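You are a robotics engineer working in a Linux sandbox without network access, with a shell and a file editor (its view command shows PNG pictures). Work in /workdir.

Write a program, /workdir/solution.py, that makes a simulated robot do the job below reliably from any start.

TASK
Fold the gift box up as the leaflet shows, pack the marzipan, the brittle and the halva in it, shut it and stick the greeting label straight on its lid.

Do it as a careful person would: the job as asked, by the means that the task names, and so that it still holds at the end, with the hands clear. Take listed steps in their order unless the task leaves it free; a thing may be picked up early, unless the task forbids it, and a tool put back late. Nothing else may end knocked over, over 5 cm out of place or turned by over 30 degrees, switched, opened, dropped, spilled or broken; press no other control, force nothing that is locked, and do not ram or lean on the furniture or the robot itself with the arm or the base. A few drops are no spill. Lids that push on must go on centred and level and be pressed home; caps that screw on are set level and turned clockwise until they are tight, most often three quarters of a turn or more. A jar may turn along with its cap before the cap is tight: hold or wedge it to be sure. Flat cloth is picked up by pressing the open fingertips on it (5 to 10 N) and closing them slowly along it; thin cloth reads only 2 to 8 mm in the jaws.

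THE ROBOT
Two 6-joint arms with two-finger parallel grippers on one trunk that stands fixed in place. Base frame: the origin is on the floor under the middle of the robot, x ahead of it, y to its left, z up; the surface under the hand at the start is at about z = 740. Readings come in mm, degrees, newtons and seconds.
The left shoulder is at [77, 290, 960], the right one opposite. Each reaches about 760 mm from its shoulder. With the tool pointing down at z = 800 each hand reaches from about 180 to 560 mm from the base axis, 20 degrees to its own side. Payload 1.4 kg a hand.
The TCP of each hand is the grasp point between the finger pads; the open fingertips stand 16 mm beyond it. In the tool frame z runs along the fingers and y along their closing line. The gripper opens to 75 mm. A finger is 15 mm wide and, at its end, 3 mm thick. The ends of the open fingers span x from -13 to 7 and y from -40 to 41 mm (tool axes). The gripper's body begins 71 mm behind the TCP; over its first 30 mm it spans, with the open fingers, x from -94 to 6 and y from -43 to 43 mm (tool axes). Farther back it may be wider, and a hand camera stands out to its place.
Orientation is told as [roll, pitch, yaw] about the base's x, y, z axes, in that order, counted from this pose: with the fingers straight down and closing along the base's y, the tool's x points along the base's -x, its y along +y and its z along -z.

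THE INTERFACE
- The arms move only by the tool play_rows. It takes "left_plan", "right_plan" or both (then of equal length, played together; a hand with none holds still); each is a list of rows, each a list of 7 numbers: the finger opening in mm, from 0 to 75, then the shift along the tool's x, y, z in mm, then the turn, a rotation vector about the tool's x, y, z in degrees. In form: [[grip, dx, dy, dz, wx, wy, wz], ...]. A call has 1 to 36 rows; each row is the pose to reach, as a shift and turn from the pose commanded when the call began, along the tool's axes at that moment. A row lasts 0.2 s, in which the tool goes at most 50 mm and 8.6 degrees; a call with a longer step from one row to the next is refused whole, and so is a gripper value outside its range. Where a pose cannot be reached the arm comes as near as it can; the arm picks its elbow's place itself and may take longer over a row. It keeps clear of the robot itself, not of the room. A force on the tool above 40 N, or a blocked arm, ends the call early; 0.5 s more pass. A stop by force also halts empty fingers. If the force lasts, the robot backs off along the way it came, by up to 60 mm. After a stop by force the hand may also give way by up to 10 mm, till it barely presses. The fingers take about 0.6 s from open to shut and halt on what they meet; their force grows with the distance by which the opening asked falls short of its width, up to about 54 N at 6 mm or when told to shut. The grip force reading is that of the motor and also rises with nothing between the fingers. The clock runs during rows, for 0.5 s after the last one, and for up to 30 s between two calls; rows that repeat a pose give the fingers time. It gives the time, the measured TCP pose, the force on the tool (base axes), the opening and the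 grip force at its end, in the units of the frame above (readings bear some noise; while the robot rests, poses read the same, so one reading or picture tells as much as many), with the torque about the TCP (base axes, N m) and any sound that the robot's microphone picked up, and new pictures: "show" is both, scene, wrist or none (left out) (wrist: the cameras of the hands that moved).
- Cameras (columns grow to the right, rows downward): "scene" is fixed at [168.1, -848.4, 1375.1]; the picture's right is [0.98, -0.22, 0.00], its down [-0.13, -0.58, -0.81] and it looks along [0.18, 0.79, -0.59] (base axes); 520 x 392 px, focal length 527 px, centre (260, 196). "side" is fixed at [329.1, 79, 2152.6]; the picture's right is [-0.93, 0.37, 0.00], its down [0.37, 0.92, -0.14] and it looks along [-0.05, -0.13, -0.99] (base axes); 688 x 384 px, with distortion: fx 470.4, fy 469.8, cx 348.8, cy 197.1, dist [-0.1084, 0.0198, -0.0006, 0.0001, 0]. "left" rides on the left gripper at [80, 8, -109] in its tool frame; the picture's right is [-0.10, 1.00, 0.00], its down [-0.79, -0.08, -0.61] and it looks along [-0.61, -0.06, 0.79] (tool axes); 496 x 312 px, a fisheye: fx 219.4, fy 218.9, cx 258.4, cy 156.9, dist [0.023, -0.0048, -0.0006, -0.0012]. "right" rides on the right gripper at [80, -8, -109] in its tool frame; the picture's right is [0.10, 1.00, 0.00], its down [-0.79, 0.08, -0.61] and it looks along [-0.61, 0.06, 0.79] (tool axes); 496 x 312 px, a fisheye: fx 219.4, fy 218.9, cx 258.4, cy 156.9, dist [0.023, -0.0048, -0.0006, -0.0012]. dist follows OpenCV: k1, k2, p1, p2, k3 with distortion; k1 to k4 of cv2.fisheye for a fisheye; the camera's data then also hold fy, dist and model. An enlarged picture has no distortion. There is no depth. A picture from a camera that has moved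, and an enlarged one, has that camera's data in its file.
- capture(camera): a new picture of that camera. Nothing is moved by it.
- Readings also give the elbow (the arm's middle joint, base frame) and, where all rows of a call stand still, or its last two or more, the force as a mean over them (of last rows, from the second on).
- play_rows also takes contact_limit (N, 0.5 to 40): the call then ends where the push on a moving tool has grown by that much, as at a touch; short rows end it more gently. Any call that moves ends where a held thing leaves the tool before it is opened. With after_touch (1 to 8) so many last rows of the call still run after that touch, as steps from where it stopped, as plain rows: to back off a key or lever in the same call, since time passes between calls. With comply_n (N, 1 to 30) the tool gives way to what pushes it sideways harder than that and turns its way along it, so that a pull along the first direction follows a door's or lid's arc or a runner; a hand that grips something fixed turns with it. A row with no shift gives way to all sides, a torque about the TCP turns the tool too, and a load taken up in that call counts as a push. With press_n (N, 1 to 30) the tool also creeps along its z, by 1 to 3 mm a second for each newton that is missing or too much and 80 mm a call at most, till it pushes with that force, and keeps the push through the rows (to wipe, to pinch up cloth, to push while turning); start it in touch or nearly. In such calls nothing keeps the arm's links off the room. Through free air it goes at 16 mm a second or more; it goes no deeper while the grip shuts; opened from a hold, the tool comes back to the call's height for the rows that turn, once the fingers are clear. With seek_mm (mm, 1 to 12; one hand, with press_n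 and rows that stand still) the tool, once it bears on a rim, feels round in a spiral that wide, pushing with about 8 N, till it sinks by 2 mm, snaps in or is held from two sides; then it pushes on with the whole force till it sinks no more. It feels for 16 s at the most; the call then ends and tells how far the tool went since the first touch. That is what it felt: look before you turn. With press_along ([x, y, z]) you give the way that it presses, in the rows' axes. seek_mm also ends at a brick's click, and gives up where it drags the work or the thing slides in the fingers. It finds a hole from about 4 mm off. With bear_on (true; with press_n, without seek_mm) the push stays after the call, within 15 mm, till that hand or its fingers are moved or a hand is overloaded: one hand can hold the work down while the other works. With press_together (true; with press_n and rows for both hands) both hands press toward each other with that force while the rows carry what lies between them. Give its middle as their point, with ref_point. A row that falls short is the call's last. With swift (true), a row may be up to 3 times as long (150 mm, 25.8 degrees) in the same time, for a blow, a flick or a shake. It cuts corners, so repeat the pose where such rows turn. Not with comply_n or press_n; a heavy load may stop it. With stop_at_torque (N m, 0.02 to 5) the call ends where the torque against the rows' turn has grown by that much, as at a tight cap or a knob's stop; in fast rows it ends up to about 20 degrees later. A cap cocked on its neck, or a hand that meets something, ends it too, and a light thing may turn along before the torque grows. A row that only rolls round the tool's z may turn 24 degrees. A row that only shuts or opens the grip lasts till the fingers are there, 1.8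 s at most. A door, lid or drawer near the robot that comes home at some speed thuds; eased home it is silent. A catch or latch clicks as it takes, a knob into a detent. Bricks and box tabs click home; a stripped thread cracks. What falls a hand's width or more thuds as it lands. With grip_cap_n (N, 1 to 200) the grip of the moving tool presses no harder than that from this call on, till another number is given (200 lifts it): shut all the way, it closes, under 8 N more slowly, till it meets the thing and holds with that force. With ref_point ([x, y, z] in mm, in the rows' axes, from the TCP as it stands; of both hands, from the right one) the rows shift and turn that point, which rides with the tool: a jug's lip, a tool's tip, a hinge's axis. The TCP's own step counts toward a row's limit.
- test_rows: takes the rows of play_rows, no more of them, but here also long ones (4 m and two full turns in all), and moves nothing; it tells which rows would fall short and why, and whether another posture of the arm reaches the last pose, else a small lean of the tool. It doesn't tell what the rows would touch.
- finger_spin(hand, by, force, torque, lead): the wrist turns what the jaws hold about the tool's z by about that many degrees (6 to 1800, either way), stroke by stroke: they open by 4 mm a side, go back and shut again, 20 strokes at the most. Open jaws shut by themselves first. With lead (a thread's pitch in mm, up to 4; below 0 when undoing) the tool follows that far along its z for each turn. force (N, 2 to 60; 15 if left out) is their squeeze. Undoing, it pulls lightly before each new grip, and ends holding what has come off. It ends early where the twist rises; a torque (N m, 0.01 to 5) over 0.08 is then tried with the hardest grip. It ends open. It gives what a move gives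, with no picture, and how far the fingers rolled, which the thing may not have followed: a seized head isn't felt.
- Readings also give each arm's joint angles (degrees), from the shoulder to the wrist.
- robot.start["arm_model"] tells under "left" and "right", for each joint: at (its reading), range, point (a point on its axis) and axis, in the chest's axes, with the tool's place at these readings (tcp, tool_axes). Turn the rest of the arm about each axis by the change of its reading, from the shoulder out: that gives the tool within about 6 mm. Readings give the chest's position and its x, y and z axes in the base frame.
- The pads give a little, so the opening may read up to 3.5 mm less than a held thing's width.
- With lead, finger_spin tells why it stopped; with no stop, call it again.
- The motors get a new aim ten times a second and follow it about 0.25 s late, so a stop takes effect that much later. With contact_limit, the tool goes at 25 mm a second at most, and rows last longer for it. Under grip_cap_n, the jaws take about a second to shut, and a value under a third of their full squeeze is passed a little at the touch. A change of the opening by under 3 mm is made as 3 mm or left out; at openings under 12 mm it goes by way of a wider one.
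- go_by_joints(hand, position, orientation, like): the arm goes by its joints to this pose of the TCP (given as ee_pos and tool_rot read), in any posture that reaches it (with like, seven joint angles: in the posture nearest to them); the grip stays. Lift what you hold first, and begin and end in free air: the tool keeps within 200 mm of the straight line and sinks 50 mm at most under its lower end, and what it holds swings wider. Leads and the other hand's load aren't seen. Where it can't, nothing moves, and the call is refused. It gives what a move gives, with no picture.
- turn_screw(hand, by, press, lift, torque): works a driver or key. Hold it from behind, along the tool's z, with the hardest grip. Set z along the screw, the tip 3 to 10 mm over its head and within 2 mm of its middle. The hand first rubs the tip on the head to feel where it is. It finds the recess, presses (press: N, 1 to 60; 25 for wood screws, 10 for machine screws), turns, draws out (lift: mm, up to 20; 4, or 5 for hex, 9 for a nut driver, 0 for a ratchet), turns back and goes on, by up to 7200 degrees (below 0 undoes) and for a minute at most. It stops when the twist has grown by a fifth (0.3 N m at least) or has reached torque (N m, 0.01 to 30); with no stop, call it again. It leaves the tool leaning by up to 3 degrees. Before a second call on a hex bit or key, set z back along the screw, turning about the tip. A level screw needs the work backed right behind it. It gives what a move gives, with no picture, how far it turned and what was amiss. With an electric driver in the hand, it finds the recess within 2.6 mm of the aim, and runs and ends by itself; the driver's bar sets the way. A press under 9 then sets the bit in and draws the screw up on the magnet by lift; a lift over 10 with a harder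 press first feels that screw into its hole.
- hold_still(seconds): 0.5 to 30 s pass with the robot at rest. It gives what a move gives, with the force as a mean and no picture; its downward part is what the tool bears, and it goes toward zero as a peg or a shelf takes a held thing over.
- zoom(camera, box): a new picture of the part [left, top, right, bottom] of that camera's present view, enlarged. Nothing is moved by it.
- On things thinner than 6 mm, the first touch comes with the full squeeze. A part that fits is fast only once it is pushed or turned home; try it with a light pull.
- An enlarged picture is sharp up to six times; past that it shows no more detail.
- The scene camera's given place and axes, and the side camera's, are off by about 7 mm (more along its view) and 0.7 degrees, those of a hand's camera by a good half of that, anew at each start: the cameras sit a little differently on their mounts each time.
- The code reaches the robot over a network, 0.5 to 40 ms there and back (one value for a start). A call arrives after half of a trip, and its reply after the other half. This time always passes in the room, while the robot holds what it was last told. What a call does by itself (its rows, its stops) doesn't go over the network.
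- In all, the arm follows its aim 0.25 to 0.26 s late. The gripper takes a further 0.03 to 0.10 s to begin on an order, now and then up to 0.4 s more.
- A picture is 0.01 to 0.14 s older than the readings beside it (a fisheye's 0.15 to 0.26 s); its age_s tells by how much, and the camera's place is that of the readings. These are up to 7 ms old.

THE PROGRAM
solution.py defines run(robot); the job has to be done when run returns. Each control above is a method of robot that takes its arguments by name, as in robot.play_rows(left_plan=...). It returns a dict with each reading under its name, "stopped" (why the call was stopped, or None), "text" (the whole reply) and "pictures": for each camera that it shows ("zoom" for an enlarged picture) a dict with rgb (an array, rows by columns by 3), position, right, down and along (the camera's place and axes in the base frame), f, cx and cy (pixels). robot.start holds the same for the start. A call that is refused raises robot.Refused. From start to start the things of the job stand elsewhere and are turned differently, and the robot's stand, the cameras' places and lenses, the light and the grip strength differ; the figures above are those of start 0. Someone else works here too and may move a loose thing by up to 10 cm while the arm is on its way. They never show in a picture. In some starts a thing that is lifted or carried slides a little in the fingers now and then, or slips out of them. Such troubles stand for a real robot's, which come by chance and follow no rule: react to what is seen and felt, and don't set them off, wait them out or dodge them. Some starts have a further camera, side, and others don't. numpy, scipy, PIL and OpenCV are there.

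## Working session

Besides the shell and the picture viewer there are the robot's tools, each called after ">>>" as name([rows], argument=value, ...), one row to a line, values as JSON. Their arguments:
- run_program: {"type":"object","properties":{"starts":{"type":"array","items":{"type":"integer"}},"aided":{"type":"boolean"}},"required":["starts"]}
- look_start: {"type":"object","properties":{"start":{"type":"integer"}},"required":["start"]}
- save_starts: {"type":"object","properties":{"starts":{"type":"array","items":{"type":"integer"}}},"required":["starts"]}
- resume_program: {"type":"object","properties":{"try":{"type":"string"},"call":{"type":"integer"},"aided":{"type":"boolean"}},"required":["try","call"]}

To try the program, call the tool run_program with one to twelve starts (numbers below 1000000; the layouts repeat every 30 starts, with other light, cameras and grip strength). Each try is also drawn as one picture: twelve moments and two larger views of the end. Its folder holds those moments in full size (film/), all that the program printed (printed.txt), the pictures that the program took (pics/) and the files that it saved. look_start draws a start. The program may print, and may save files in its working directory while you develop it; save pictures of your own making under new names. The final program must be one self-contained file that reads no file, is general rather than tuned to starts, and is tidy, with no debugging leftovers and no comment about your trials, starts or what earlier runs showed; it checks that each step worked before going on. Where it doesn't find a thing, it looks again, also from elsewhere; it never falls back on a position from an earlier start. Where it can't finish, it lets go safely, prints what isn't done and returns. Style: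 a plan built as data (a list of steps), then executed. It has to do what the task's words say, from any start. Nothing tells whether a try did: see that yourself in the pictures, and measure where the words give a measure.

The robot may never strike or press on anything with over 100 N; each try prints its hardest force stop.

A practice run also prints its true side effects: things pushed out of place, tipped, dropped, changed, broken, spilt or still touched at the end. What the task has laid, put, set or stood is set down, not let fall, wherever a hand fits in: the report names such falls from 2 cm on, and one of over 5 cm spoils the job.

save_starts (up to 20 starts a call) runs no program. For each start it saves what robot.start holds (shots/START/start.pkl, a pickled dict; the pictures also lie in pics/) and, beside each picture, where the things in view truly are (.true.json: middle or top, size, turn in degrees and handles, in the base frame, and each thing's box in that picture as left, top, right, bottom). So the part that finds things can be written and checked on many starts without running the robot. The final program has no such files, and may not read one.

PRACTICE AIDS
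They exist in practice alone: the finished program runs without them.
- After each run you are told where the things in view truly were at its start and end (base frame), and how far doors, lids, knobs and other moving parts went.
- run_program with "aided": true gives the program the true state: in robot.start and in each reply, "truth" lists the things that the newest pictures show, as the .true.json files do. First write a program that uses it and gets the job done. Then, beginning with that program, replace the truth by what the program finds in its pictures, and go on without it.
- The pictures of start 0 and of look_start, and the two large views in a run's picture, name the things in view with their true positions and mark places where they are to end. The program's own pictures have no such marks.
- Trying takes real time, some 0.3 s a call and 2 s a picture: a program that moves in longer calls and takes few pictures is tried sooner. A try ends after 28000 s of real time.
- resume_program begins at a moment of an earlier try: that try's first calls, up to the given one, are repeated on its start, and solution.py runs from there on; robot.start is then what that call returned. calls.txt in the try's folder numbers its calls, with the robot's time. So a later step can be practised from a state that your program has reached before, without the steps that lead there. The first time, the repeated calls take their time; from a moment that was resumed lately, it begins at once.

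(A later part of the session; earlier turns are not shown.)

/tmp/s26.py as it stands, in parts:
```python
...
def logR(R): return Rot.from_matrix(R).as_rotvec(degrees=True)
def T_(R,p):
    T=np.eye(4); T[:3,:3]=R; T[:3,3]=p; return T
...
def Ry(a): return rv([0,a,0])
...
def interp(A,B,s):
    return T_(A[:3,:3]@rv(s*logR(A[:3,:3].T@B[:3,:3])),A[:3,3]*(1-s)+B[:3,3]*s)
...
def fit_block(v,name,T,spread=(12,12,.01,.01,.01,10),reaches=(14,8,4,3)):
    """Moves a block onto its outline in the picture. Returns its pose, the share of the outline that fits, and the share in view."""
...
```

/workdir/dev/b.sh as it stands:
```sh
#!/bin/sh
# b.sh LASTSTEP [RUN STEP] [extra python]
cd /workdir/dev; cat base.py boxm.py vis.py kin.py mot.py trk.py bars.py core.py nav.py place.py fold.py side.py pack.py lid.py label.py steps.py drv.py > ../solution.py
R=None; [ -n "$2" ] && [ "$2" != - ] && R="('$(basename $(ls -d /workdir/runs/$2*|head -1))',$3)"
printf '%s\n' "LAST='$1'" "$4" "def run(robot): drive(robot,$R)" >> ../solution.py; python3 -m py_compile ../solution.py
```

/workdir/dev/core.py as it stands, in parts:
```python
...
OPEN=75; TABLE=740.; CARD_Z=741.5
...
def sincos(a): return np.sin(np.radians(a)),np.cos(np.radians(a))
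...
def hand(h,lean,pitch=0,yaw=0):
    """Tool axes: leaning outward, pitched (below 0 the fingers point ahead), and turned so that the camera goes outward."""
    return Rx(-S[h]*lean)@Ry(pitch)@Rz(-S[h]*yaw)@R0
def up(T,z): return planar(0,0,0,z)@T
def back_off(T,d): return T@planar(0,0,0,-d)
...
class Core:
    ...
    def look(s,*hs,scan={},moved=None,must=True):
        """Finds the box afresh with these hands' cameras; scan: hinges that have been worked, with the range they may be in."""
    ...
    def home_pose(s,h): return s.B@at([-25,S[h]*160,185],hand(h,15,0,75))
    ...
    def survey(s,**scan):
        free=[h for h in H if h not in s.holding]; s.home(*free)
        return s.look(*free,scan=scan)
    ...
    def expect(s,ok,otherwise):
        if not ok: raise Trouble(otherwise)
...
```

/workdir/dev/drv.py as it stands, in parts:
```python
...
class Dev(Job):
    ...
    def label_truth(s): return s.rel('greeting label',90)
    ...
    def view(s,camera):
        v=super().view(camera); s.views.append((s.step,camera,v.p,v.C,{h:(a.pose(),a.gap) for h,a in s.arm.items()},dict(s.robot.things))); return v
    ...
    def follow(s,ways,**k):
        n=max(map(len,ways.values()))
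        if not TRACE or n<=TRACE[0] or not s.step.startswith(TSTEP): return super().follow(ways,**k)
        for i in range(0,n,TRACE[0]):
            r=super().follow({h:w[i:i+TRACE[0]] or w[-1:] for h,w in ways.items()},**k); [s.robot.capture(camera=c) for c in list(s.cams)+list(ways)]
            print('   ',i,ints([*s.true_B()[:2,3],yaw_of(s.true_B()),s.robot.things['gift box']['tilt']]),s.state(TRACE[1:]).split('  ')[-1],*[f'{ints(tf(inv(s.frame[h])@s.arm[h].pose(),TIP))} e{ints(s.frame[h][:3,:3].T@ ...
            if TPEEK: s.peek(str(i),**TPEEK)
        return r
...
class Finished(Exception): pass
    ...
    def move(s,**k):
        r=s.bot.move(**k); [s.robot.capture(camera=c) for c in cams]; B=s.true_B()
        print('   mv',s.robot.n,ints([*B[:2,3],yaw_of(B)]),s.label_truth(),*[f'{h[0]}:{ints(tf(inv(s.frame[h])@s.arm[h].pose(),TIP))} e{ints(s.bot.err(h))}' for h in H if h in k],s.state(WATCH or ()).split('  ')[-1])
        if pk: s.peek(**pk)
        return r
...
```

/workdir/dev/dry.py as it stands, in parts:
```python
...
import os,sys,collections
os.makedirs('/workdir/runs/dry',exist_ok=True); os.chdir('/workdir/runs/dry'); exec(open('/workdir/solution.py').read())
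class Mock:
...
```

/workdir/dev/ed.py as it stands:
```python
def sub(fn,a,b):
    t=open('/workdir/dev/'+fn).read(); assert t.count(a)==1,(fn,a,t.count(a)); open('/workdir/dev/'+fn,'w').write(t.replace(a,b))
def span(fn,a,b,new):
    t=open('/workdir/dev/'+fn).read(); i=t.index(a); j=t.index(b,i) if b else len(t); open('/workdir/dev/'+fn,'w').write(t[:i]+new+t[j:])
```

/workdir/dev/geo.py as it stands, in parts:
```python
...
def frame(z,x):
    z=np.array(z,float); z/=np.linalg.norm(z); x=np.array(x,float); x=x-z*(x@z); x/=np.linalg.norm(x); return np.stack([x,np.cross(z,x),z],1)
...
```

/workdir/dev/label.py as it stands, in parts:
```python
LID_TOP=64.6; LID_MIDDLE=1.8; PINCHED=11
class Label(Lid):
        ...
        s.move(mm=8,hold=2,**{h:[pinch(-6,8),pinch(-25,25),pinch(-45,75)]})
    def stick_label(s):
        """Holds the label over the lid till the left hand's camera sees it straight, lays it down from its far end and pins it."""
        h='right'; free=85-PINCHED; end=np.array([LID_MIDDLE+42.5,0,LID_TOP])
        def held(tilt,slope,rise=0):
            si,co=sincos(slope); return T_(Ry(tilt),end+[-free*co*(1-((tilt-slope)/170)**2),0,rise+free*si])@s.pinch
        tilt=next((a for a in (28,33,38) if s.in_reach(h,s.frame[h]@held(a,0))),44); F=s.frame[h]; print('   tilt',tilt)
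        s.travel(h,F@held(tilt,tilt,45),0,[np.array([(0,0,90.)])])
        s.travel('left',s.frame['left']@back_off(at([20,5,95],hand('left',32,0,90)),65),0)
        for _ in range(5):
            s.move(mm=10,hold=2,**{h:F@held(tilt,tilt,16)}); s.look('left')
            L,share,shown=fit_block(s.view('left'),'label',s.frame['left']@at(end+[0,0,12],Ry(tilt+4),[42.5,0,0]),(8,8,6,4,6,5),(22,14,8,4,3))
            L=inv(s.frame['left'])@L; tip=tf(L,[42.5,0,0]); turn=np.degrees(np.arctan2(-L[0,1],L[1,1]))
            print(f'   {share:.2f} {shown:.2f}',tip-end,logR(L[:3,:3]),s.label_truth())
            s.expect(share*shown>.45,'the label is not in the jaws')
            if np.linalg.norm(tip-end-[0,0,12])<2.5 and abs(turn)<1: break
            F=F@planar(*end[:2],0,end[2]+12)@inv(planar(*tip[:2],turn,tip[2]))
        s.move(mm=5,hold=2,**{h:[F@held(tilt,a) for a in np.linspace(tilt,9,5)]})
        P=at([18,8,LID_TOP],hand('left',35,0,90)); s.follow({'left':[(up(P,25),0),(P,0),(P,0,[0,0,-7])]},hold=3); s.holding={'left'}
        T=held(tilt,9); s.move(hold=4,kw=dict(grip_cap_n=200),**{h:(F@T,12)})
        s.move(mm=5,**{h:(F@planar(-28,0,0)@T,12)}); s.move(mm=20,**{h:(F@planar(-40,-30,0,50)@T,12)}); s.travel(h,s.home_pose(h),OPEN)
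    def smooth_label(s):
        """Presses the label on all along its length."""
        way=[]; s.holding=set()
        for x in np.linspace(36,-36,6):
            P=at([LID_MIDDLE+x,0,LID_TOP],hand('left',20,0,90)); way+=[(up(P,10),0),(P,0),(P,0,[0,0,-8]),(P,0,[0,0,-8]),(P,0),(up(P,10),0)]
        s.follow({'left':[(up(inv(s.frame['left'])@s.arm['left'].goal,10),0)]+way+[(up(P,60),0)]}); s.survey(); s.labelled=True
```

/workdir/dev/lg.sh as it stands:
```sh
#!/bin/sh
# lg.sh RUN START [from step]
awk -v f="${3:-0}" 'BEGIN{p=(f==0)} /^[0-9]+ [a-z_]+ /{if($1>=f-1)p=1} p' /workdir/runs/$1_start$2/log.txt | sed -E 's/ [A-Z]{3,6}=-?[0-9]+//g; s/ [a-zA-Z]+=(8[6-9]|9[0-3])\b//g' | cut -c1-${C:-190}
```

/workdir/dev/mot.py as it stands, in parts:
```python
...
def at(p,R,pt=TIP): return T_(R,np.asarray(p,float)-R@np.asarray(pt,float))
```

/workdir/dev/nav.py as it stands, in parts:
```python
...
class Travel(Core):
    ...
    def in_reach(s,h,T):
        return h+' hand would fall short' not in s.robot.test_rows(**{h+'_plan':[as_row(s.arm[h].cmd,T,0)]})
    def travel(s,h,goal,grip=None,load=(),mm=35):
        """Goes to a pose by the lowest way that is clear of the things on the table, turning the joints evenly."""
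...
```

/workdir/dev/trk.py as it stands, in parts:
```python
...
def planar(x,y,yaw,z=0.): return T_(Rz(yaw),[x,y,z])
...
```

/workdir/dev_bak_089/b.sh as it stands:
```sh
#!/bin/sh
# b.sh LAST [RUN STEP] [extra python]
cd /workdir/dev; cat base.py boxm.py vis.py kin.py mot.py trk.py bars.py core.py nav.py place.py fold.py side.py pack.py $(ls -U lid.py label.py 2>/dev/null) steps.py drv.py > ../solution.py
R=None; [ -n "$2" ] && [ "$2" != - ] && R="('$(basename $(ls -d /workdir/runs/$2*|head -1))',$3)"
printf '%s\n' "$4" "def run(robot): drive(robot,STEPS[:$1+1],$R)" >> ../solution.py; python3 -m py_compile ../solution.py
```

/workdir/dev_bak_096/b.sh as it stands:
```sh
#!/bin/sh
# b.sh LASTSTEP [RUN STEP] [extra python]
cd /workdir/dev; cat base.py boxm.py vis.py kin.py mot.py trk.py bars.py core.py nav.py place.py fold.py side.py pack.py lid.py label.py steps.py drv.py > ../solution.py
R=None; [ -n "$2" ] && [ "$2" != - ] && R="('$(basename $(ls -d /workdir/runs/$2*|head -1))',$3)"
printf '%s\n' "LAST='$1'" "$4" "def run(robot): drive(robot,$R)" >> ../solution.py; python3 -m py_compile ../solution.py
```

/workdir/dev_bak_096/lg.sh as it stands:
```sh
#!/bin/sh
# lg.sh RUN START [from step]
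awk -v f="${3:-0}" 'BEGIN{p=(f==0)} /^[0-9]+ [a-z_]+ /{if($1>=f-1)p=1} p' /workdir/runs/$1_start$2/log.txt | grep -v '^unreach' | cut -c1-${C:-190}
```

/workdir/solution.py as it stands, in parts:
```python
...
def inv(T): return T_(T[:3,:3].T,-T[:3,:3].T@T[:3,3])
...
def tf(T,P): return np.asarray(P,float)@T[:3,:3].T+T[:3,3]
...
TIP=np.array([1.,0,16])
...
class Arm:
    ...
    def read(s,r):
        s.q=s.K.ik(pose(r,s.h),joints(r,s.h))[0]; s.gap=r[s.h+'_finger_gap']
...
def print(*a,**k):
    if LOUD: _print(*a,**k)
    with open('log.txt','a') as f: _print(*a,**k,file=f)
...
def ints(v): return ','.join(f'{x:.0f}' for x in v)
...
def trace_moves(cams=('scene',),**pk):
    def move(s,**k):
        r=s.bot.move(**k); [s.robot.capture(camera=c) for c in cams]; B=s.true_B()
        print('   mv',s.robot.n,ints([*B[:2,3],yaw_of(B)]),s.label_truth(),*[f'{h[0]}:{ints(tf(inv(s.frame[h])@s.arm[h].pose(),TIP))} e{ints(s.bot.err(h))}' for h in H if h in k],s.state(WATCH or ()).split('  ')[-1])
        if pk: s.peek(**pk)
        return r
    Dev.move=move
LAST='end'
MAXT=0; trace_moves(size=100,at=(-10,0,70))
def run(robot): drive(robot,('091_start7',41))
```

View /workdir/v/a.png

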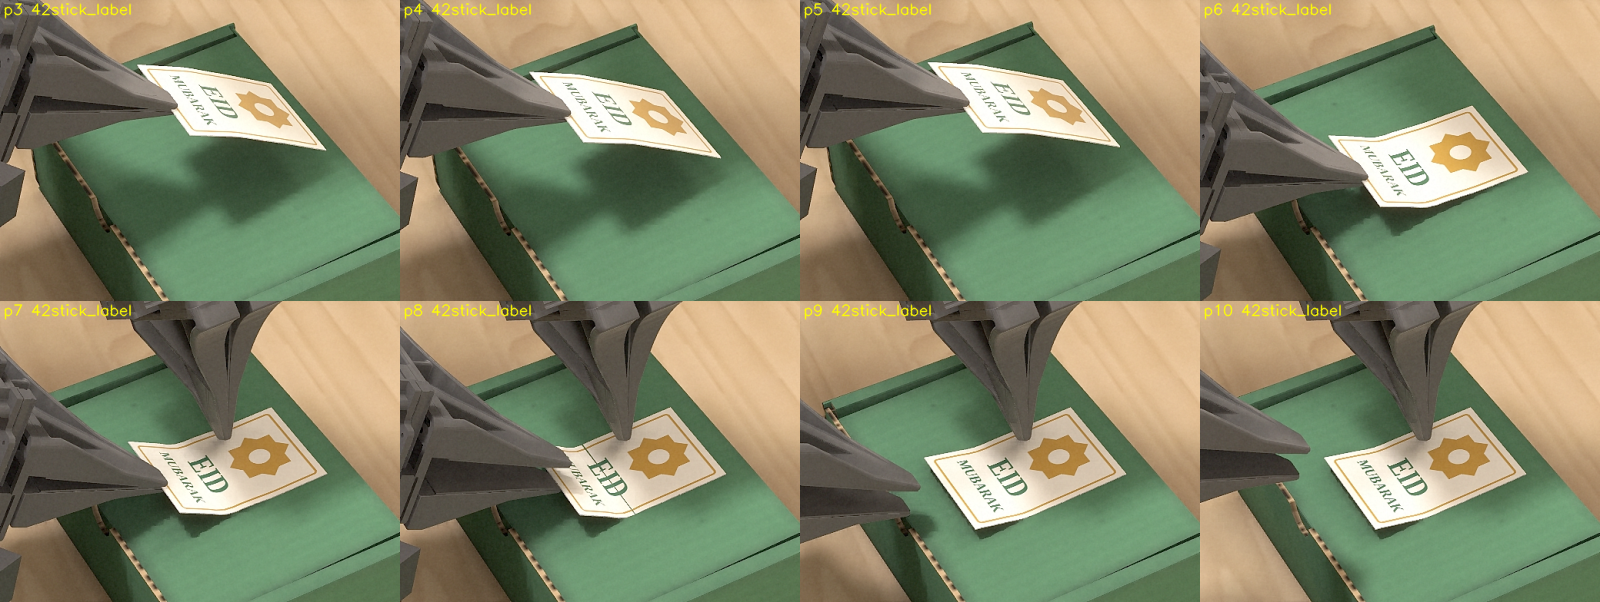

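```bash
cd /workdir && python3 - <<'E'
exec(open('/workdir/solution.py').read().split('def run(')[0].replace('trace_moves(size','#'))
t=pickle.load(open('/workdir/runs/101_start7/trail.pkl','rb'))
for e in [e for e in t if 469<=e[7]<=471][::2]:
    B=inv(e[2]); print(e[7],e[1],ints(tf(B@e[3],TIP)),'cam',ints(tf(B@e[3],[90,0,-120])),'wrist',ints(tf(B@e[3],[-44,0,-200])),'other',ints(tf(B@e[8][0],TIP)),ints(tf(B@e[8][0],[-94,0,-66])),ints(tf(B@e[8][0],[-44,0,-200])))
E
```

```text
(no output)
```

```bash
cd /workdir && python3 - <<'E'
exec(open('/workdir/solution.py').read().split('def run(')[0].replace('trace_moves(size','#'))
t=pickle.load(open('/workdir/runs/101_start7/trail.pkl','rb'))
for e in [e for e in t if 467<=e[7]<=471][::3]:
    B=inv(e[2]); print(e[7],e[1],ints(tf(B@e[3],TIP)),'cam',ints(tf(B@e[3],[90,0,-120])),'wrist',ints(tf(B@e[3],[-44,0,-200])),'other',ints(tf(B@e[8][0],TIP)),ints(tf(B@e[8][0],[-94,0,-66])),ints(tf(B@e[8][0],[-44,0,-200])))
print(sorted({e[7] for e in t}))
E
tail -22 runs/101_start7/calls.txt | tr '\n' ';'
```

```text
462 917.6 s play_rows;463 917.6 s capture;464 917.7 s zoom;465 919.4 s play_rows;466 919.5 s capture;467 919.5 s zoom;468 920.6 s play_rows;469 920.6 s capture;470 920.7 s zoom;471 924.9 s play_rows;472 924.9 s capture;473 924.9 s zoom;474 932.8 s play_rows;475 940.5 s play_rows;476 943.3 s play_rows;477 943.3 s capture;478 943.3 s zoom;479 945.3 s play_rows;480 945.3 s capture;481 945.4 s zoom;482 945.4 s capture;483 945.5 s capture;
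```

```bash
cd /workdir && tail -12 log.txt | cut -c1-150; rm log.txt
```

```text
470 right -5,-118,135 cam -50,-208,263 wrist -59,-75,345 other 21,8,71 16,-22,193 13,97,272
470 right -11,-137,151 cam -44,-236,275 wrist -35,-112,369 other 21,8,71 16,-22,193 13,97,272
470 right -20,-153,172 cam -45,-265,288 wrist -19,-153,393 other 21,8,71 16,-22,193 13,97,272
470 right -25,-160,185 cam -48,-278,294 wrist -13,-174,405 other 21,8,71 16,-22,193 13,97,272
467 right -59,-11,98 cam -181,-100,158 wrist -251,35,196 other 21,8,71 16,-22,193 13,97,272
470 right -56,-34,127 cam -174,-121,198 wrist -240,15,238 other 21,8,71 16,-22,193 13,97,272
470 right -27,-52,120 cam -127,-132,219 wrist -181,6,266 other 21,8,71 16,-22,193 13,97,272
470 right -9,-78,120 cam -86,-158,239 wrist -124,-18,299 other 21,8,71 16,-22,193 13,97,272
470 right -4,-108,130 cam -57,-194,257 wrist -73,-59,333 other 21,8,71 16,-22,193 13,97,272
470 right -11,-137,151 cam -44,-236,275 wrist -35,-112,369 other 21,8,71 16,-22,193 13,97,272
470 right -25,-160,185 cam -48,-278,294 wrist -13,-174,405 other 21,8,71 16,-22,193 13,97,272
[429, 432, 435, 440, 445, 450, 455, 458, 461, 464, 467, 470, 473, 478]
```

```bash
cd /workdir && python3 - <<'E'
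exec(open('/workdir/dev/ed.py').read())
span('label.py','    def stick_label',None,'''    def stick_label(s):
        """Holds the label over the lid till the left hand's camera sees it straight, lays it down from its far end and pins it."""
        h='right'; free=85-PINCHED; end=np.array([LID_MIDDLE+42.5,0,LID_TOP])
        def held(tilt,slope,rise=0):
            si,co=sincos(slope); return T_(Ry(tilt),end+[-free*co*(1-((tilt-slope)/170)**2),0,rise+free*si])@s.pinch
        tilt=next((a for a in (28,33,38) if s.in_reach(h,s.frame[h]@held(a,0))),44); F=s.frame[h]; slope=tilt+DROOP; print('   tilt',tilt)
        s.travel(h,F@held(tilt,slope,45),0,[np.array([(0,0,90.)])])
        s.travel('left',s.frame['left']@back_off(at([20,5,95],hand('left',32,0,90)),65),0)
        for _ in range(5):
            s.move(mm=10,hold=2,**{h:[F@held(tilt,slope,z) for z in (20,12)]}); s.look('left')
            L,share,shown=fit_block(s.view('left'),'label',s.frame['left']@at(end+[0,0,12],Ry(slope),[42.5,0,0]),(8,8,6,4,6,5),(22,14,8,4,3))
            L=inv(s.frame['left'])@L; tip=tf(L,[42.5,0,0]); turn=np.degrees(np.arctan2(-L[0,1],L[1,1]))
            print(f'   {share:.2f} {shown:.2f}',tip-end,logR(L[:3,:3]),s.label_truth())
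            s.expect(share*shown>.45,'the label is not in the jaws')
            if np.linalg.norm((tip-end-[0,0,12])*[1,1,.5])<2.2 and abs(turn)<1: break
            F=F@interp(np.eye(4),planar(*end[:2],0,end[2]+12)@inv(planar(*tip[:2],turn,tip[2])),.85)
        s.move(mm=5,hold=2,**{h:[F@held(tilt,a) for a in np.linspace(slope,10,5)]})
        P=at([18,8,LID_TOP],hand('left',35,0,90)); s.follow({'left':[(up(P,25),0),(P,0),(P,0,[0,0,-7])]},hold=3); s.holding={'left'}
        T=held(tilt,10); s.move(hold=4,kw=dict(grip_cap_n=200),**{h:(F@T,12)})
        s.move(mm=5,**{h:(F@planar(-28,0,0)@T,12)}); s.move(mm=20,**{h:[(F@planar(x,y,0,z)@T,12) for x,y,z in ((-40,-25,45),(-25,-140,80))]})
        s.travel(h,s.home_pose(h),OPEN)
    def smooth_label(s):
        """Presses the label on all along its length."""
        way=[]; s.holding=set()
        for x in np.linspace(36,-36,6):
            P=at([LID_MIDDLE+x,0,LID_TOP],hand('left',20,0,90)); way+=[(up(P,14),0),(P,0),(P,0,[0,0,-8]),(P,0,[0,0,-8]),(P,0),(up(P,14),0),(up(P,14),0)]
        s.follow({'left':[(up(inv(s.frame['left'])@s.arm['left'].goal,14),0)]*2+way+[(up(P,60),0)]}); s.survey(); s.labelled=True
''')
sub('label.py',"PINCHED=11","PINCHED=11; DROOP=5")
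E
dev/b.sh 'end' - - "MAXT=3"
```

```text
(no output)
```

>>> run_program(starts=[1,2,3,4,5,6], aided=true)

```text
start 1: the program ran to its end; ended at 355 s after 184 calls; force stops 0; side effects: none; picture: runs/102_start1/film.png
truly, at the start (base frame, mm): gift box middle [379.0, -35.0, 741.0], turned -93.0 degrees; marzipan middle [504.0, 319.0, 757.0], turned -117.0 degrees; gift box inside top [383.0, -35.0, 743.0], turned -93.0 degrees; brittle middle [580.0, 286.0, 756.0], turned -113.0 degrees; halva middle [655.0, 254.0, 757.0], turned -109.0 degrees; greeting label middle [468.0, -422.0, 815.0], turned -89.0 degrees; gift box right front ear middle [281.0, -152.0, 741.0], turned to -0.0 degrees (shut 90.0, open 0.0); gift box front wall middle [286.0, -30.0, 741.0], turned to 0.0 degrees (shut 90.0, open 0.0); gift box right outer wall middle [372.0, -164.0, 741.0], turned to 0.0 degrees (shut 90.0, open 0.0); gift box right wall top middle [370.0, -199.0, 741.0], turned to 0.0 degrees (shut 90.0, open 0.0); gift box right inner wall middle [369.0, -233.0, 741.0], turned to 0.0 degrees (shut 90.0, open 0.0); gift box right back ear middle [464.0, -162.0, 741.0], turned to 0.0 degrees (shut 90.0, open 0.0); gift box back wall middle [472.0, -39.0, 741.0], turned to -0.0 degrees (shut 90.0, open 0.0); gift box left front ear middle [294.0, 92.0, 741.0], turned to -0.0 degrees (shut 90.0, open 0.0); gift box left outer wall middle [386.0, 95.0, 741.0], turned to 0.0 degrees (shut 90.0, open 0.0); gift box left wall top middle [387.0, 130.0, 741.0], turned to 0.0 degrees (shut 90.0, open 0.0)
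truly, at the end (base frame, mm): gift box middle [425.0, -11.0, 741.0], turned -87.0 degrees; marzipan middle [504.0, 319.0, 757.0], turned -117.0 degrees; gift box inside top [429.0, -10.0, 743.0], turned -87.0 degrees; brittle middle [580.0, 286.0, 756.0], turned -113.0 degrees; halva middle [655.0, 254.0, 757.0], turned -109.0 degrees; greeting label middle [468.0, -422.0, 815.0], turned -89.0 degrees; gift box right lid wing middle [524.0, -116.0, 862.0], turned to -0.4 degrees (shut 90.0, open 0.0); gift box left lid wing middle [511.0, 105.0, 862.0], turned to 0.2 degrees (shut 90.0, open 0.0); gift box left back ear middle [482.0, 115.0, 772.0], turned to 10.6 degrees (shut 90.0, open 0.0); gift box right back ear middle [500.0, -129.0, 771.0], turned to 2.8 degrees (shut 90.0, open 0.0); gift box right wall top middle [435.0, -175.0, 742.0], turned to 0.5 degrees (shut 90.0, open 0.0); gift box left wall top middle [416.0, 154.0, 742.0], turned to 0.5 degrees (shut 90.0, open 0.0); gift box right outer wall middle [433.0, -140.0, 742.0], turned to 0.1 degrees (shut 90.0, open 0.0); gift box right inner wall middle [437.0, -210.0, 742.0], turned to 0.6 degrees (shut 90.0, open 0.0); gift box left inner wall middle [414.0, 188.0, 742.0], turned to 0.0 degrees (shut 90.0, open 0.0); gift box left outer wall middle [418.0, 119.0, 742.0], turned to 0.3 degrees (shut 90.0, open 0.0)
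truly, parts that move: gift box right front ear turns from 90 (shut) to 0 (open) degrees: -0 at the start, -0 to 0.2 on the way, 0.2 at the end; gift box front wall turns from 90 (shut) to 0 (open) degrees: 0 at the start, 0 to 1.3 on the way, 0.8 at the end; gift box right outer wall turns from 90 (shut) to 0 (open) degrees: 0 at the start, 0 to 0.4 on the way, 0.1 at the end; gift box right wall top turns from 90 (shut) to 0 (open) degrees: 0 at the start, 0 to 1 on the way, 0.5 at the end; gift box right inner wall turns from 90 (shut) to 0 (open) degrees: 0 at the start, 0 to 1.2 on the way, 0.6 at the end; gift box right back ear turns from 90 (shut) to 0 (open) degrees: 0 at the start, 0 to 60.2 on the way, 2.8 at the end; gift box back wall turns from 90 (shut) to 0 (open) degrees: -0 at the start, -0.1 to 139.6 on the way, 75.8 at the end; gift box left front ear turns from 90 (shut) to 0 (open) degrees: -0 at the start, -0 to 4.1 on the way, 0.8 at the end
GIVEUP 12recover 181 it has been tried 3 times ['7lift_front@102', '9lift_front@137', '11lift_front@172']

start 2: the program ran to its end; ended at 160 s after 125 calls; force stops 0; side effects: none; picture: runs/102_start2/film.png
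truly, at the start (base frame, mm): gift box middle [274.0, 2.0, 741.0], turned -118.0 degrees; marzipan middle [409.0, 416.0, 757.0], turned -167.0 degrees; gift box inside top [278.0, 1.0, 743.0], turned -118.0 degrees; brittle middle [433.0, 337.0, 756.0], turned -163.0 degrees; halva middle [457.0, 259.0, 757.0], turned -159.0 degrees; greeting label middle [330.0, -393.0, 815.0], turned -87.0 degrees; gift box right outer wall middle [214.0, -113.0, 741.0], turned to 0.0 degrees (shut 90.0, open 0.0); gift box back wall middle [357.0, -41.0, 741.0], turned to -0.0 degrees (shut 90.0, open 0.0); gift box right back ear middle [298.0, -149.0, 741.0], turned to 0.0 degrees (shut 90.0, open 0.0); gift box front wall middle [192.0, 46.0, 741.0], turned to 0.0 degrees (shut 90.0, open 0.0); gift box right wall top middle [197.0, -144.0, 741.0], turned to 0.0 degrees (shut 90.0, open 0.0); gift box right front ear middle [136.0, -63.0, 741.0], turned to -0.0 degrees (shut 90.0, open 0.0); gift box right inner wall middle [181.0, -174.0, 741.0], turned to 0.0 degrees (shut 90.0, open 0.0); gift box left inner wall middle [367.0, 179.0, 741.0], turned to 0.0 degrees (shut 90.0, open 0.0); gift box left front ear middle [250.0, 153.0, 741.0], turned to -0.0 degrees (shut 90.0, open 0.0); gift box left outer wall middle [335.0, 117.0, 741.0], turned to 0.0 degrees (shut 90.0, open 0.0)
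truly, at the end (base frame, mm): gift box middle [254.0, 20.0, 742.0], turned -115.0 degrees; marzipan middle [409.0, 417.0, 757.0], turned -167.0 degrees; gift box inside top [257.0, 18.0, 743.0], turned -115.0 degrees; brittle middle [433.0, 338.0, 756.0], turned -163.0 degrees; halva middle [457.0, 260.0, 757.0], turned -159.0 degrees; greeting label middle [330.0, -393.0, 815.0], turned -87.0 degrees; gift box left wall top middle [324.0, 169.0, 742.0], turned to 0.5 degrees (shut 90.0, open 0.0); gift box right wall top middle [184.0, -129.0, 742.0], turned to 0.1 degrees (shut 90.0, open 0.0); gift box left inner wall middle [339.0, 200.0, 743.0], turned to 0.4 degrees (shut 90.0, open 0.0); gift box right inner wall middle [169.0, -160.0, 743.0], turned to 0.0 degrees (shut 90.0, open 0.0); gift box left outer wall middle [309.0, 138.0, 742.0], turned to 0.8 degrees (shut 90.0, open 0.0); gift box right outer wall middle [199.0, -98.0, 742.0], turned to 0.8 degrees (shut 90.0, open 0.0); gift box right front ear middle [119.0, -52.0, 742.0], turned to 0.6 degrees (shut 90.0, open 0.0); gift box left back ear middle [387.0, 88.0, 756.0], turned to 30.7 degrees (shut 90.0, open 0.0); gift box left front ear middle [223.0, 170.0, 743.0], turned to 1.1 degrees (shut 90.0, open 0.0); gift box right back ear middle [287.0, -126.0, 756.0], turned to 32.2 degrees (shut 90.0, open 0.0)
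truly, parts that move: gift box right outer wall turns from 90 (shut) to 0 (open) degrees: 0 at the start, 0 to 0.8 on the way, 0.8 at the end; gift box back wall turns from 90 (shut) to 0 (open) degrees: -0 at the start, -0.4 to 10.3 on the way, 4.5 at the end; gift box right back ear turns from 90 (shut) to 0 (open) degrees: 0 at the start, 0 to 62.6 on the way, 32.2 at the end; gift box front wall turns from 90 (shut) to 0 (open) degrees: 0 at the start, 0 to 0 on the way, 0 at the end; gift box right wall top turns from 90 (shut) to 0 (open) degrees: 0 at the start, 0 to 0.2 on the way, 0.1 at the end; gift box right front ear turns from 90 (shut) to 0 (open) degrees: -0 at the start, -0 to 0.7 on the way, 0.6 at the end; gift box right inner wall turns from 90 (shut) to 0 (open) degrees: 0 at the start, 0 to 0.1 on the way, 0 at the end; gift box left inner wall turns from 90 (shut) to 0 (open) degrees: 0 at the start, 0 to 0.4 on the way, 0.4 at the end
GIVEUP 14recover 122 it has been tried 3 times ['5raise_back@48', '9raise_back@80', '13raise_back@111']

start 3: the program ran to its end; ended at 315 s after 167 calls; force stops 1, the hardest at 40 N; side effects: none; picture: runs/102_start3/film.png
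truly, at the start (base frame, mm): gift box middle [235.0, -115.0, 741.0], turned -93.0 degrees; marzipan middle [410.0, 258.0, 757.0], turned 89.0 degrees; gift box inside top [239.0, -115.0, 743.0], turned -93.0 degrees; brittle middle [328.0, 255.0, 756.0], turned 93.0 degrees; halva middle [246.0, 251.0, 757.0], turned 97.0 degrees; greeting label middle [377.0, -392.0, 815.0], turned -105.0 degrees; gift box back wall middle [328.0, -120.0, 741.0], turned to -0.0 degrees (shut 90.0, open 0.0); gift box left inner wall middle [246.0, 84.0, 741.0], turned to 0.0 degrees (shut 90.0, open 0.0); gift box left wall top middle [244.0, 50.0, 741.0], turned to 0.0 degrees (shut 90.0, open 0.0); gift box right back ear middle [320.0, -242.0, 741.0], turned to 0.0 degrees (shut 90.0, open 0.0); gift box left back ear middle [333.0, 2.0, 741.0], turned to 0.0 degrees (shut 90.0, open 0.0); gift box lid middle [419.0, -125.0, 741.0], turned to -0.0 degrees (shut 90.0, open 0.0); gift box left outer wall middle [242.0, 15.0, 741.0], turned to 0.0 degrees (shut 90.0, open 0.0); gift box right outer wall middle [228.0, -245.0, 741.0], turned to 0.0 degrees (shut 90.0, open 0.0); gift box right lid wing middle [414.0, -235.0, 741.0], turned to 0.0 degrees (shut 90.0, open 0.0); sweets board middle [328.0, 255.0, 744.0], turned 93.0 degrees
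truly, at the end (base frame, mm): gift box middle [386.0, -71.0, 741.0], turned -88.0 degrees; marzipan middle [410.0, 258.0, 757.0], turned 89.0 degrees; gift box inside top [390.0, -71.0, 743.0], turned -88.0 degrees; brittle middle [328.0, 255.0, 756.0], turned 93.0 degrees; halva middle [246.0, 251.0, 757.0], turned 97.0 degrees; greeting label middle [377.0, -392.0, 815.0], turned -105.0 degrees; gift box right lid wing middle [480.0, -178.0, 862.0], turned to 0.3 degrees (shut 90.0, open 0.0); gift box left lid wing middle [473.0, 43.0, 862.0], turned to -0.7 degrees (shut 90.0, open 0.0); gift box right back ear middle [456.0, -191.0, 771.0], turned to 5.2 degrees (shut 90.0, open 0.0); gift box left back ear middle [445.0, 53.0, 772.0], turned to 11.8 degrees (shut 90.0, open 0.0); gift box right wall top middle [392.0, -236.0, 742.0], turned to 0.7 degrees (shut 90.0, open 0.0); gift box right outer wall middle [391.0, -201.0, 742.0], turned to 0.1 degrees (shut 90.0, open 0.0); gift box left wall top middle [380.0, 94.0, 742.0], turned to 0.8 degrees (shut 90.0, open 0.0); gift box right inner wall middle [393.0, -270.0, 743.0], turned to 0.8 degrees (shut 90.0, open 0.0); gift box left inner wall middle [379.0, 128.0, 743.0], turned to 0.4 degrees (shut 90.0, open 0.0); gift box left outer wall middle [382.0, 59.0, 742.0], turned to 0.2 degrees (shut 90.0, open 0.0)
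truly, parts that move: gift box back wall turns from 90 (shut) to 0 (open) degrees: -0 at the start, -0.1 to 138.3 on the way, 76.7 at the end; gift box left inner wall turns from 90 (shut) to 0 (open) degrees: 0 at the start, 0 to 0.5 on the way, 0.4 at the end; gift box left wall top turns from 90 (shut) to 0 (open) degrees: 0 at the start, 0 to 1.3 on the way, 0.8 at the end; gift box right back ear turns from 90 (shut) to 0 (open) degrees: 0 at the start, 0 to 60.8 on the way, 5.2 at the end; gift box left back ear turns from 90 (shut) to 0 (open) degrees: 0 at the start, -5.9 to 60.9 on the way, 11.8 at the end; gift box lid turns from 90 (shut) to 0 (open) degrees: -0 at the start, -0.2 to -0 on the way, -0.1 at the end; gift box left outer wall turns from 90 (shut) to 0 (open) degrees: 0 at the start, -0.3 to 4.4 on the way, 0.2 at the end; gift box right outer wall turns from 90 (shut) to 0 (open) degrees: 0 at the start, 0 to 1.9 on the way, 0.1 at the end
GIVEUP 12recover 164 it has been tried 3 times ['7lift_front@83', '9lift_front@120', '11lift_front@155']

start 4: the program ran to its end; ended at 116 s after 112 calls; force stops 0; side effects: none; picture: runs/102_start4/film.png
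truly, at the start (base frame, mm): gift box middle [397.0, -82.0, 741.0], turned -120.0 degrees; marzipan middle [347.0, 191.0, 757.0], turned -75.0 degrees; gift box inside top [401.0, -84.0, 743.0], turned -120.0 degrees; brittle middle [425.0, 217.0, 756.0], turned -71.0 degrees; halva middle [503.0, 244.0, 757.0], turned -67.0 degrees; greeting label middle [511.0, -388.0, 815.0], turned -97.0 degrees; sweets board middle [425.0, 217.0, 744.0], turned -71.0 degrees; gift box left front ear middle [380.0, 70.0, 741.0], turned to -0.0 degrees (shut 90.0, open 0.0); gift box left inner wall middle [498.0, 90.0, 741.0], turned to 0.0 degrees (shut 90.0, open 0.0); gift box left wall top middle [480.0, 60.0, 741.0], turned to 0.0 degrees (shut 90.0, open 0.0); gift box left outer wall middle [463.0, 30.0, 741.0], turned to 0.0 degrees (shut 90.0, open 0.0); gift box front wall middle [317.0, -35.0, 741.0], turned to 0.0 degrees (shut 90.0, open 0.0); gift box right inner wall middle [297.0, -254.0, 741.0], turned to 0.0 degrees (shut 90.0, open 0.0); gift box left back ear middle [538.0, -23.0, 741.0], turned to 0.0 degrees (shut 90.0, open 0.0); gift box right wall top middle [314.0, -224.0, 741.0], turned to 0.0 degrees (shut 90.0, open 0.0); label feeder middle [551.0, -392.0, 777.0], turned -97.0 degrees
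truly, at the end (base frame, mm): gift box middle [385.0, -87.0, 742.0], turned -118.0 degrees; marzipan middle [347.0, 191.0, 757.0], turned -75.0 degrees; gift box inside top [388.0, -89.0, 743.0], turned -118.0 degrees; brittle middle [425.0, 217.0, 756.0], turned -71.0 degrees; halva middle [503.0, 244.0, 757.0], turned -67.0 degrees; greeting label middle [511.0, -388.0, 815.0], turned -97.0 degrees; gift box right wall top middle [308.0, -233.0, 742.0], turned to 0.0 degrees (shut 90.0, open 0.0); gift box left wall top middle [462.0, 59.0, 742.0], turned to 0.0 degrees (shut 90.0, open 0.0); gift box right outer wall middle [324.0, -202.0, 742.0], turned to -0.0 degrees (shut 90.0, open 0.0); gift box left inner wall middle [478.0, 89.0, 742.0], turned to -0.0 degrees (shut 90.0, open 0.0); gift box right inner wall middle [292.0, -263.0, 742.0], turned to -0.0 degrees (shut 90.0, open 0.0); gift box left outer wall middle [445.0, 28.0, 742.0], turned to -0.0 degrees (shut 90.0, open 0.0); gift box right front ear middle [247.0, -153.0, 742.0], turned to 0.0 degrees (shut 90.0, open 0.0); gift box left front ear middle [361.0, 64.0, 742.0], turned to 0.0 degrees (shut 90.0, open 0.0); gift box left back ear middle [523.0, -22.0, 742.0], turned to 0.0 degrees (shut 90.0, open 0.0); gift box right back ear middle [409.0, -238.0, 742.0], turned to 0.0 degrees (shut 90.0, open 0.0)
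truly, parts that move: gift box left front ear turns from 90 (shut) to 0 (open) degrees: -0 at the start, -0 to -0 on the way, 0 at the end; gift box left inner wall turns from 90 (shut) to 0 (open) degrees: 0 at the start, 0 to 0 on the way, -0 at the end; gift box left wall top turns from 90 (shut) to 0 (open) degrees: 0 at the start, 0 to 0 on the way, 0 at the end; gift box left outer wall turns from 90 (shut) to 0 (open) degrees: 0 at the start, 0 to 0 on the way, -0 at the end; gift box front wall turns from 90 (shut) to 0 (open) degrees: 0 at the start, 0 to 0.1 on the way, 0.1 at the end; gift box right inner wall turns from 90 (shut) to 0 (open) degrees: 0 at the start, 0 to 0 on the way, -0 at the end; gift box left back ear turns from 90 (shut) to 0 (open) degrees: 0 at the start, 0 to 0 on the way, 0 at the end; gift box right wall top turns from 90 (shut) to 0 (open) degrees: 0 at the start, 0 to 0 on the way, 0 at the end
GIVEUP 8recover 109 it has been tried 3 times ['3drag_blank@49', '5drag_blank@73', '7drag_blank@98']

start 5: the program ran to its end; ended at 363 s after 182 calls; force stops 0; side effects: eid box is still touched; picture: runs/102_start5/film.png
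truly, at the start (base frame, mm): gift box middle [242.0, -21.0, 741.0], turned -92.0 degrees; marzipan middle [218.0, 426.0, 757.0], turned -143.0 degrees; gift box inside top [246.0, -21.0, 743.0], turned -92.0 degrees; brittle middle [271.0, 364.0, 756.0], turned -139.0 degrees; halva middle [324.0, 302.0, 757.0], turned -135.0 degrees; greeting label middle [380.0, -342.0, 815.0], turned -79.0 degrees; gift box back wall middle [336.0, -24.0, 741.0], turned to -0.0 degrees (shut 90.0, open 0.0); gift box right outer wall middle [239.0, -151.0, 741.0], turned to 0.0 degrees (shut 90.0, open 0.0); gift box front wall middle [150.0, -18.0, 741.0], turned to 0.0 degrees (shut 90.0, open 0.0); gift box right back ear middle [330.0, -146.0, 741.0], turned to 0.0 degrees (shut 90.0, open 0.0); gift box left outer wall middle [246.0, 109.0, 741.0], turned to 0.0 degrees (shut 90.0, open 0.0); gift box right wall top middle [238.0, -186.0, 741.0], turned to 0.0 degrees (shut 90.0, open 0.0); gift box left back ear middle [338.0, 99.0, 741.0], turned to 0.0 degrees (shut 90.0, open 0.0); gift box right front ear middle [147.0, -141.0, 741.0], turned to -0.0 degrees (shut 90.0, open 0.0); sweets board middle [271.0, 364.0, 744.0], turned -139.0 degrees; gift box lid middle [427.0, -27.0, 741.0], turned to -0.0 degrees (shut 90.0, open 0.0)
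truly, at the end (base frame, mm): gift box middle [415.0, 5.0, 741.0], turned -98.0 degrees; marzipan middle [219.0, 429.0, 757.0], turned -141.0 degrees; gift box inside top [419.0, 5.0, 743.0], turned -98.0 degrees; brittle middle [275.0, 369.0, 756.0], turned -137.0 degrees; halva middle [331.0, 310.0, 757.0], turned -133.0 degrees; greeting label middle [380.0, -342.0, 815.0], turned -79.0 degrees; gift box right front ear middle [361.0, -86.0, 777.0], turned to 82.9 degrees (shut 90.0, open 0.0); gift box right back ear middle [452.0, -97.0, 781.0], turned to 87.4 degrees (shut 90.0, open 0.0); gift box right outer wall middle [397.0, -123.0, 742.0], turned to 0.0 degrees (shut 90.0, open 0.0); gift box front wall middle [348.0, 15.0, 772.0], turned to 78.3 degrees (shut 90.0, open 0.0); gift box back wall middle [491.0, -5.0, 770.0], turned to 62.9 degrees (shut 90.0, open 0.0); gift box right wall top middle [392.0, -158.0, 742.0], turned to 0.7 degrees (shut 90.0, open 0.0); gift box right inner wall middle [388.0, -192.0, 742.0], turned to 0.8 degrees (shut 90.0, open 0.0); gift box left front ear middle [388.0, 106.0, 777.0], turned to 88.6 degrees (shut 90.0, open 0.0); gift box lid middle [532.0, -11.0, 851.0], turned to -0.3 degrees (shut 90.0, open 0.0); gift box right lid wing middle [518.0, -121.0, 851.0], turned to -0.9 degrees (shut 90.0, open 0.0)
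truly, parts that move: gift box back wall turns from 90 (shut) to 0 (open) degrees: -0 at the start, -0 to 138 on the way, 62.9 at the end; gift box right outer wall turns from 90 (shut) to 0 (open) degrees: 0 at the start, 0 to 0.3 on the way, 0 at the end; gift box front wall turns from 90 (shut) to 0 (open) degrees: 0 at the start, 0 to 138.4 on the way, 78.3 at the end; gift box right back ear turns from 90 (shut) to 0 (open) degrees: 0 at the start, 0 to 149.4 on the way, 87.4 at the end; gift box left outer wall turns from 90 (shut) to 0 (open) degrees: 0 at the start, 0 to 2.2 on the way, 0.1 at the end; gift box right wall top turns from 90 (shut) to 0 (open) degrees: 0 at the start, 0 to 1.1 on the way, 0.7 at the end; gift box left back ear turns from 90 (shut) to 0 (open) degrees: 0 at the start, -3 to 56.4 on the way, 22.7 at the end; gift box right front ear turns from 90 (shut) to 0 (open) degrees: -0 at the start, -7.3 to 152.6 on the way, 82.9 at the end
GIVEUP 14crease_ear 179 it has been tried 3 times []

start 6: the program ran to its end; ended at 95 s after 102 calls; force stops 0; side effects: none; picture: runs/102_start6/film.png
truly, at the start (base frame, mm): gift box middle [304.0, 100.0, 741.0], turned -58.0 degrees; marzipan middle [520.0, 433.0, 757.0], turned 88.0 degrees; gift box inside top [308.0, 102.0, 743.0], turned -58.0 degrees; brittle middle [438.0, 430.0, 756.0], turned 92.0 degrees; halva middle [356.0, 426.0, 757.0], turned 96.0 degrees; greeting label middle [412.0, -290.0, 815.0], turned -85.0 degrees; gift box front wall middle [226.0, 50.0, 741.0], turned to 0.0 degrees (shut 90.0, open 0.0); gift box right front ear middle [292.0, -53.0, 741.0], turned to -0.0 degrees (shut 90.0, open 0.0); gift box right outer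 wall middle [374.0, -10.0, 741.0], turned to 0.0 degrees (shut 90.0, open 0.0); gift box right wall top middle [392.0, -40.0, 741.0], turned to 0.0 degrees (shut 90.0, open 0.0); gift box right inner wall middle [411.0, -69.0, 741.0], turned to 0.0 degrees (shut 90.0, open 0.0); gift box back wall middle [383.0, 149.0, 741.0], turned to -0.0 degrees (shut 90.0, open 0.0); gift box right back ear middle [447.0, 45.0, 741.0], turned to 0.0 degrees (shut 90.0, open 0.0); gift box left front ear middle [161.0, 154.0, 741.0], turned to -0.0 degrees (shut 90.0, open 0.0); gift box left outer wall middle [235.0, 210.0, 741.0], turned to 0.0 degrees (shut 90.0, open 0.0); gift box left wall top middle [216.0, 239.0, 741.0], turned to 0.0 degrees (shut 90.0, open 0.0)
truly, at the end (base frame, mm): gift box middle [293.0, 87.0, 741.0], turned -60.0 degrees; marzipan middle [520.0, 433.0, 757.0], turned 88.0 degrees; gift box inside top [296.0, 89.0, 743.0], turned -60.0 degrees; brittle middle [438.0, 430.0, 756.0], turned 92.0 degrees; halva middle [356.0, 426.0, 757.0], turned 96.0 degrees; greeting label middle [412.0, -290.0, 815.0], turned -85.0 degrees; gift box right wall top middle [376.0, -55.0, 742.0], turned to 0.1 degrees (shut 90.0, open 0.0); gift box right outer wall middle [359.0, -25.0, 741.0], turned to -0.0 degrees (shut 90.0, open 0.0); gift box right inner wall middle [394.0, -85.0, 742.0], turned to 0.0 degrees (shut 90.0, open 0.0); gift box left wall top middle [210.0, 229.0, 741.0], turned to 0.0 degrees (shut 90.0, open 0.0); gift box left inner wall middle [192.0, 259.0, 742.0], turned to -0.0 degrees (shut 90.0, open 0.0); gift box left outer wall middle [227.0, 199.0, 741.0], turned to -0.0 degrees (shut 90.0, open 0.0); gift box right front ear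 middle [276.0, -65.0, 742.0], turned to 0.1 degrees (shut 90.0, open 0.0); gift box left front ear middle [152.0, 146.0, 742.0], turned to -0.0 degrees (shut 90.0, open 0.0); gift box right back ear middle [434.0, 28.0, 742.0], turned to 0.0 degrees (shut 90.0, open 0.0); gift box left back ear middle [310.0, 239.0, 742.0], turned to 0.0 degrees (shut 90.0, open 0.0)
truly, parts that move: gift box front wall turns from 90 (shut) to 0 (open) degrees: 0 at the start, 0 to 0 on the way, 0 at the end; gift box right front ear turns from 90 (shut) to 0 (open) degrees: -0 at the start, -0 to 0.1 on the way, 0.1 at the end; gift box right outer wall turns from 90 (shut) to 0 (open) degrees: 0 at the start, 0 to 0 on the way, -0 at the end; gift box right wall top turns from 90 (shut) to 0 (open) degrees: 0 at the start, 0 to 0.1 on the way, 0.1 at the end; gift box right inner wall turns from 90 (shut) to 0 (open) degrees: 0 at the start, 0 to 0 on the way, 0 at the end; gift box back wall turns from 90 (shut) to 0 (open) degrees: -0 at the start, -0 to -0 on the way, 0 at the end; gift box right back ear turns from 90 (shut) to 0 (open) degrees: 0 at the start, 0 to 0 on the way, 0 at the end; gift box left front ear turns from 90 (shut) to 0 (open) degrees: -0 at the start, -0 to -0 on the way, -0 at the end
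GIVEUP 8recover 99 it has been tried 3 times ['3drag_blank@44', '5drag_blank@69', '7drag_blank@89']
```

```bash
cd /workdir; for s in 1 2 3; do echo "== $s"; C=150 dev/lg.sh 102 $s 3 | head -22; done
```

```text
== 1
2 find_things @ 36 379,-35,-3,0  
3 drag_blank @ 39 379,-35,-3,0  
4 prise_back_ears @ 48 379,-34,-3,0  earBL=16 earBR=15
   to 390,0,0
5 raise_back @ 54 399,-6,1,0 earBL=55 earBR=59
   held 399,-9,5 earBR=17 e-4,2,-0 e-1,-0,-3
   held 376,-12,2 back=140 earBL=-6 earFL=4 outerL=4 e-9,-4,2 e-0,-3,-1
6 crease_back @ 76 404,-7,1,0 earBL=11
fold the front wall up: the front wall did not lift
8 recover @ 111 410,-8,1,0 earBL=11
fold the front wall up: the front wall did not lift
10 recover @ 146 418,-10,2,0 earBL=11
fold the front wall up: the front wall did not lift
12 recover @ 181 425,-11,3,0 earBL=11
GIVEUP 12recover it has been tried 3 times
== 2
2 find_things @ 28 274,2,-28,0  
3 drag_blank @ 31 274,2,-28,0  
4 prise_back_ears @ 40 273,2,-28,0  earBL=16 earBR=18
   to 390,-60,5
   HITCH row 3 (row 3: the arm would meet the robot's body; short by 1.0 mm and 3.0 degrees) 407,74,781 305,-141,783
   HITCH row 1 (row 1: the arm would meet the robot's body; short by 2.0 mm and 7.0 degrees) 405,76,782 306,-140,784
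   HITCH row 1 (row 1: the arm would meet the robot's body; short by 3.0 mm and 6.0 degrees) 405,77,783 310,-141,785
   HITCH row 1 (row 1: the arm would meet the robot's body; short by 5.0 mm and 8.0 degrees) 404,78,784 313,-141,786
   HITCH row 1 (row 1: the arm would meet the robot's body; short by 6.0 mm and 7.0 degrees) 404,79,784 319,-143,786
   HITCH row 1 (row 1: the arm would meet the robot's body; short by 8.0 mm and 8.0 degrees) 404,80,785 325,-144,787
fold the back wall up: row 1 (row 1: the arm would meet the robot's body; short by 8.0 mm and 8.0 degrees)
   HITCH row 1 (row 1: the arm would meet the robot's body; short by 4.0 mm and 1.0 degrees) 301,-141,784
6 recover @ 60 267,10,-27,0  earBL=29 earBR=29
7 drag_blank @ 63 267,10,-27,0  earBL=29 earBR=29
8 prise_back_ears @ 72 266,11,-28,0  earBL=30 earBR=30
   to 390,-60,5
   HITCH row 3 (row 3: the arm would meet the robot's body; short by 1.0 mm and 5.0 degrees) 400,81,781 297,-133,782
   HITCH row 1 (row 1: the arm would meet the robot's body; short by 2.0 mm and 4.0 degrees) 399,82,783 298,-133,784
   HITCH row 1 (row 1: the arm would meet the robot's body; short by 3.0 mm and 6.0 degrees) 399,83,784 302,-134,785
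   HITCH row 1 (row 1: the arm would meet the robot's body; short by 5.0 mm and 8.0 degrees) 398,85,784 306,-135,785
   HITCH row 1 (row 1: the arm would meet the robot's body; short by 6.0 mm and 7.0 degrees) 399,85,785 312,-136,786
   HITCH row 1 (row 1: the arm would meet the robot's body; short by 8.0 mm and 8.0 degrees) 399,86,785 319,-138,786
== 3
2 find_things @ 26 235,-115,-3,0  
   drag to 224,-98,5
3 drag_blank @ 38 227,-100,4,0  
4 prise_back_ears @ 47 230,-101,4,0  earBL=17 earBR=17
   to 390,-80,0
5 raise_back @ 53 378,-63,4,1 earBL=56 earBR=58
   held 381,-70,8 earBL=-4 earBR=16 e-4,1,0 e1,1,-0
   held 359,-73,4 back=138 earBL=-6 earFL=6 outerL=4 e-8,-1,1 e-1,-1,-0
6 crease_back @ 75 381,-68,2,0 earBL=12 earBR=5
   HITCH stopped in row 12 (left hand): the force on the tool passed its limit at 40 N (the readings are from after the 273,-131,781
fold the front wall up: stopped in row 12 (left hand): the force on the tool passed its limit at 40 N (the readings are from after the stop); the comm
8 recover @ 94 382,-68,2,0 earBL=12 earBR=5
fold the front wall up: the front wall did not lift
10 recover @ 129 385,-69,2,0 earBL=12 earBR=5
fold the front wall up: the front wall did not lift
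12 recover @ 164 386,-71,2,0 earBL=12 earBR=5
GIVEUP 12recover it has been tried 3 times
```

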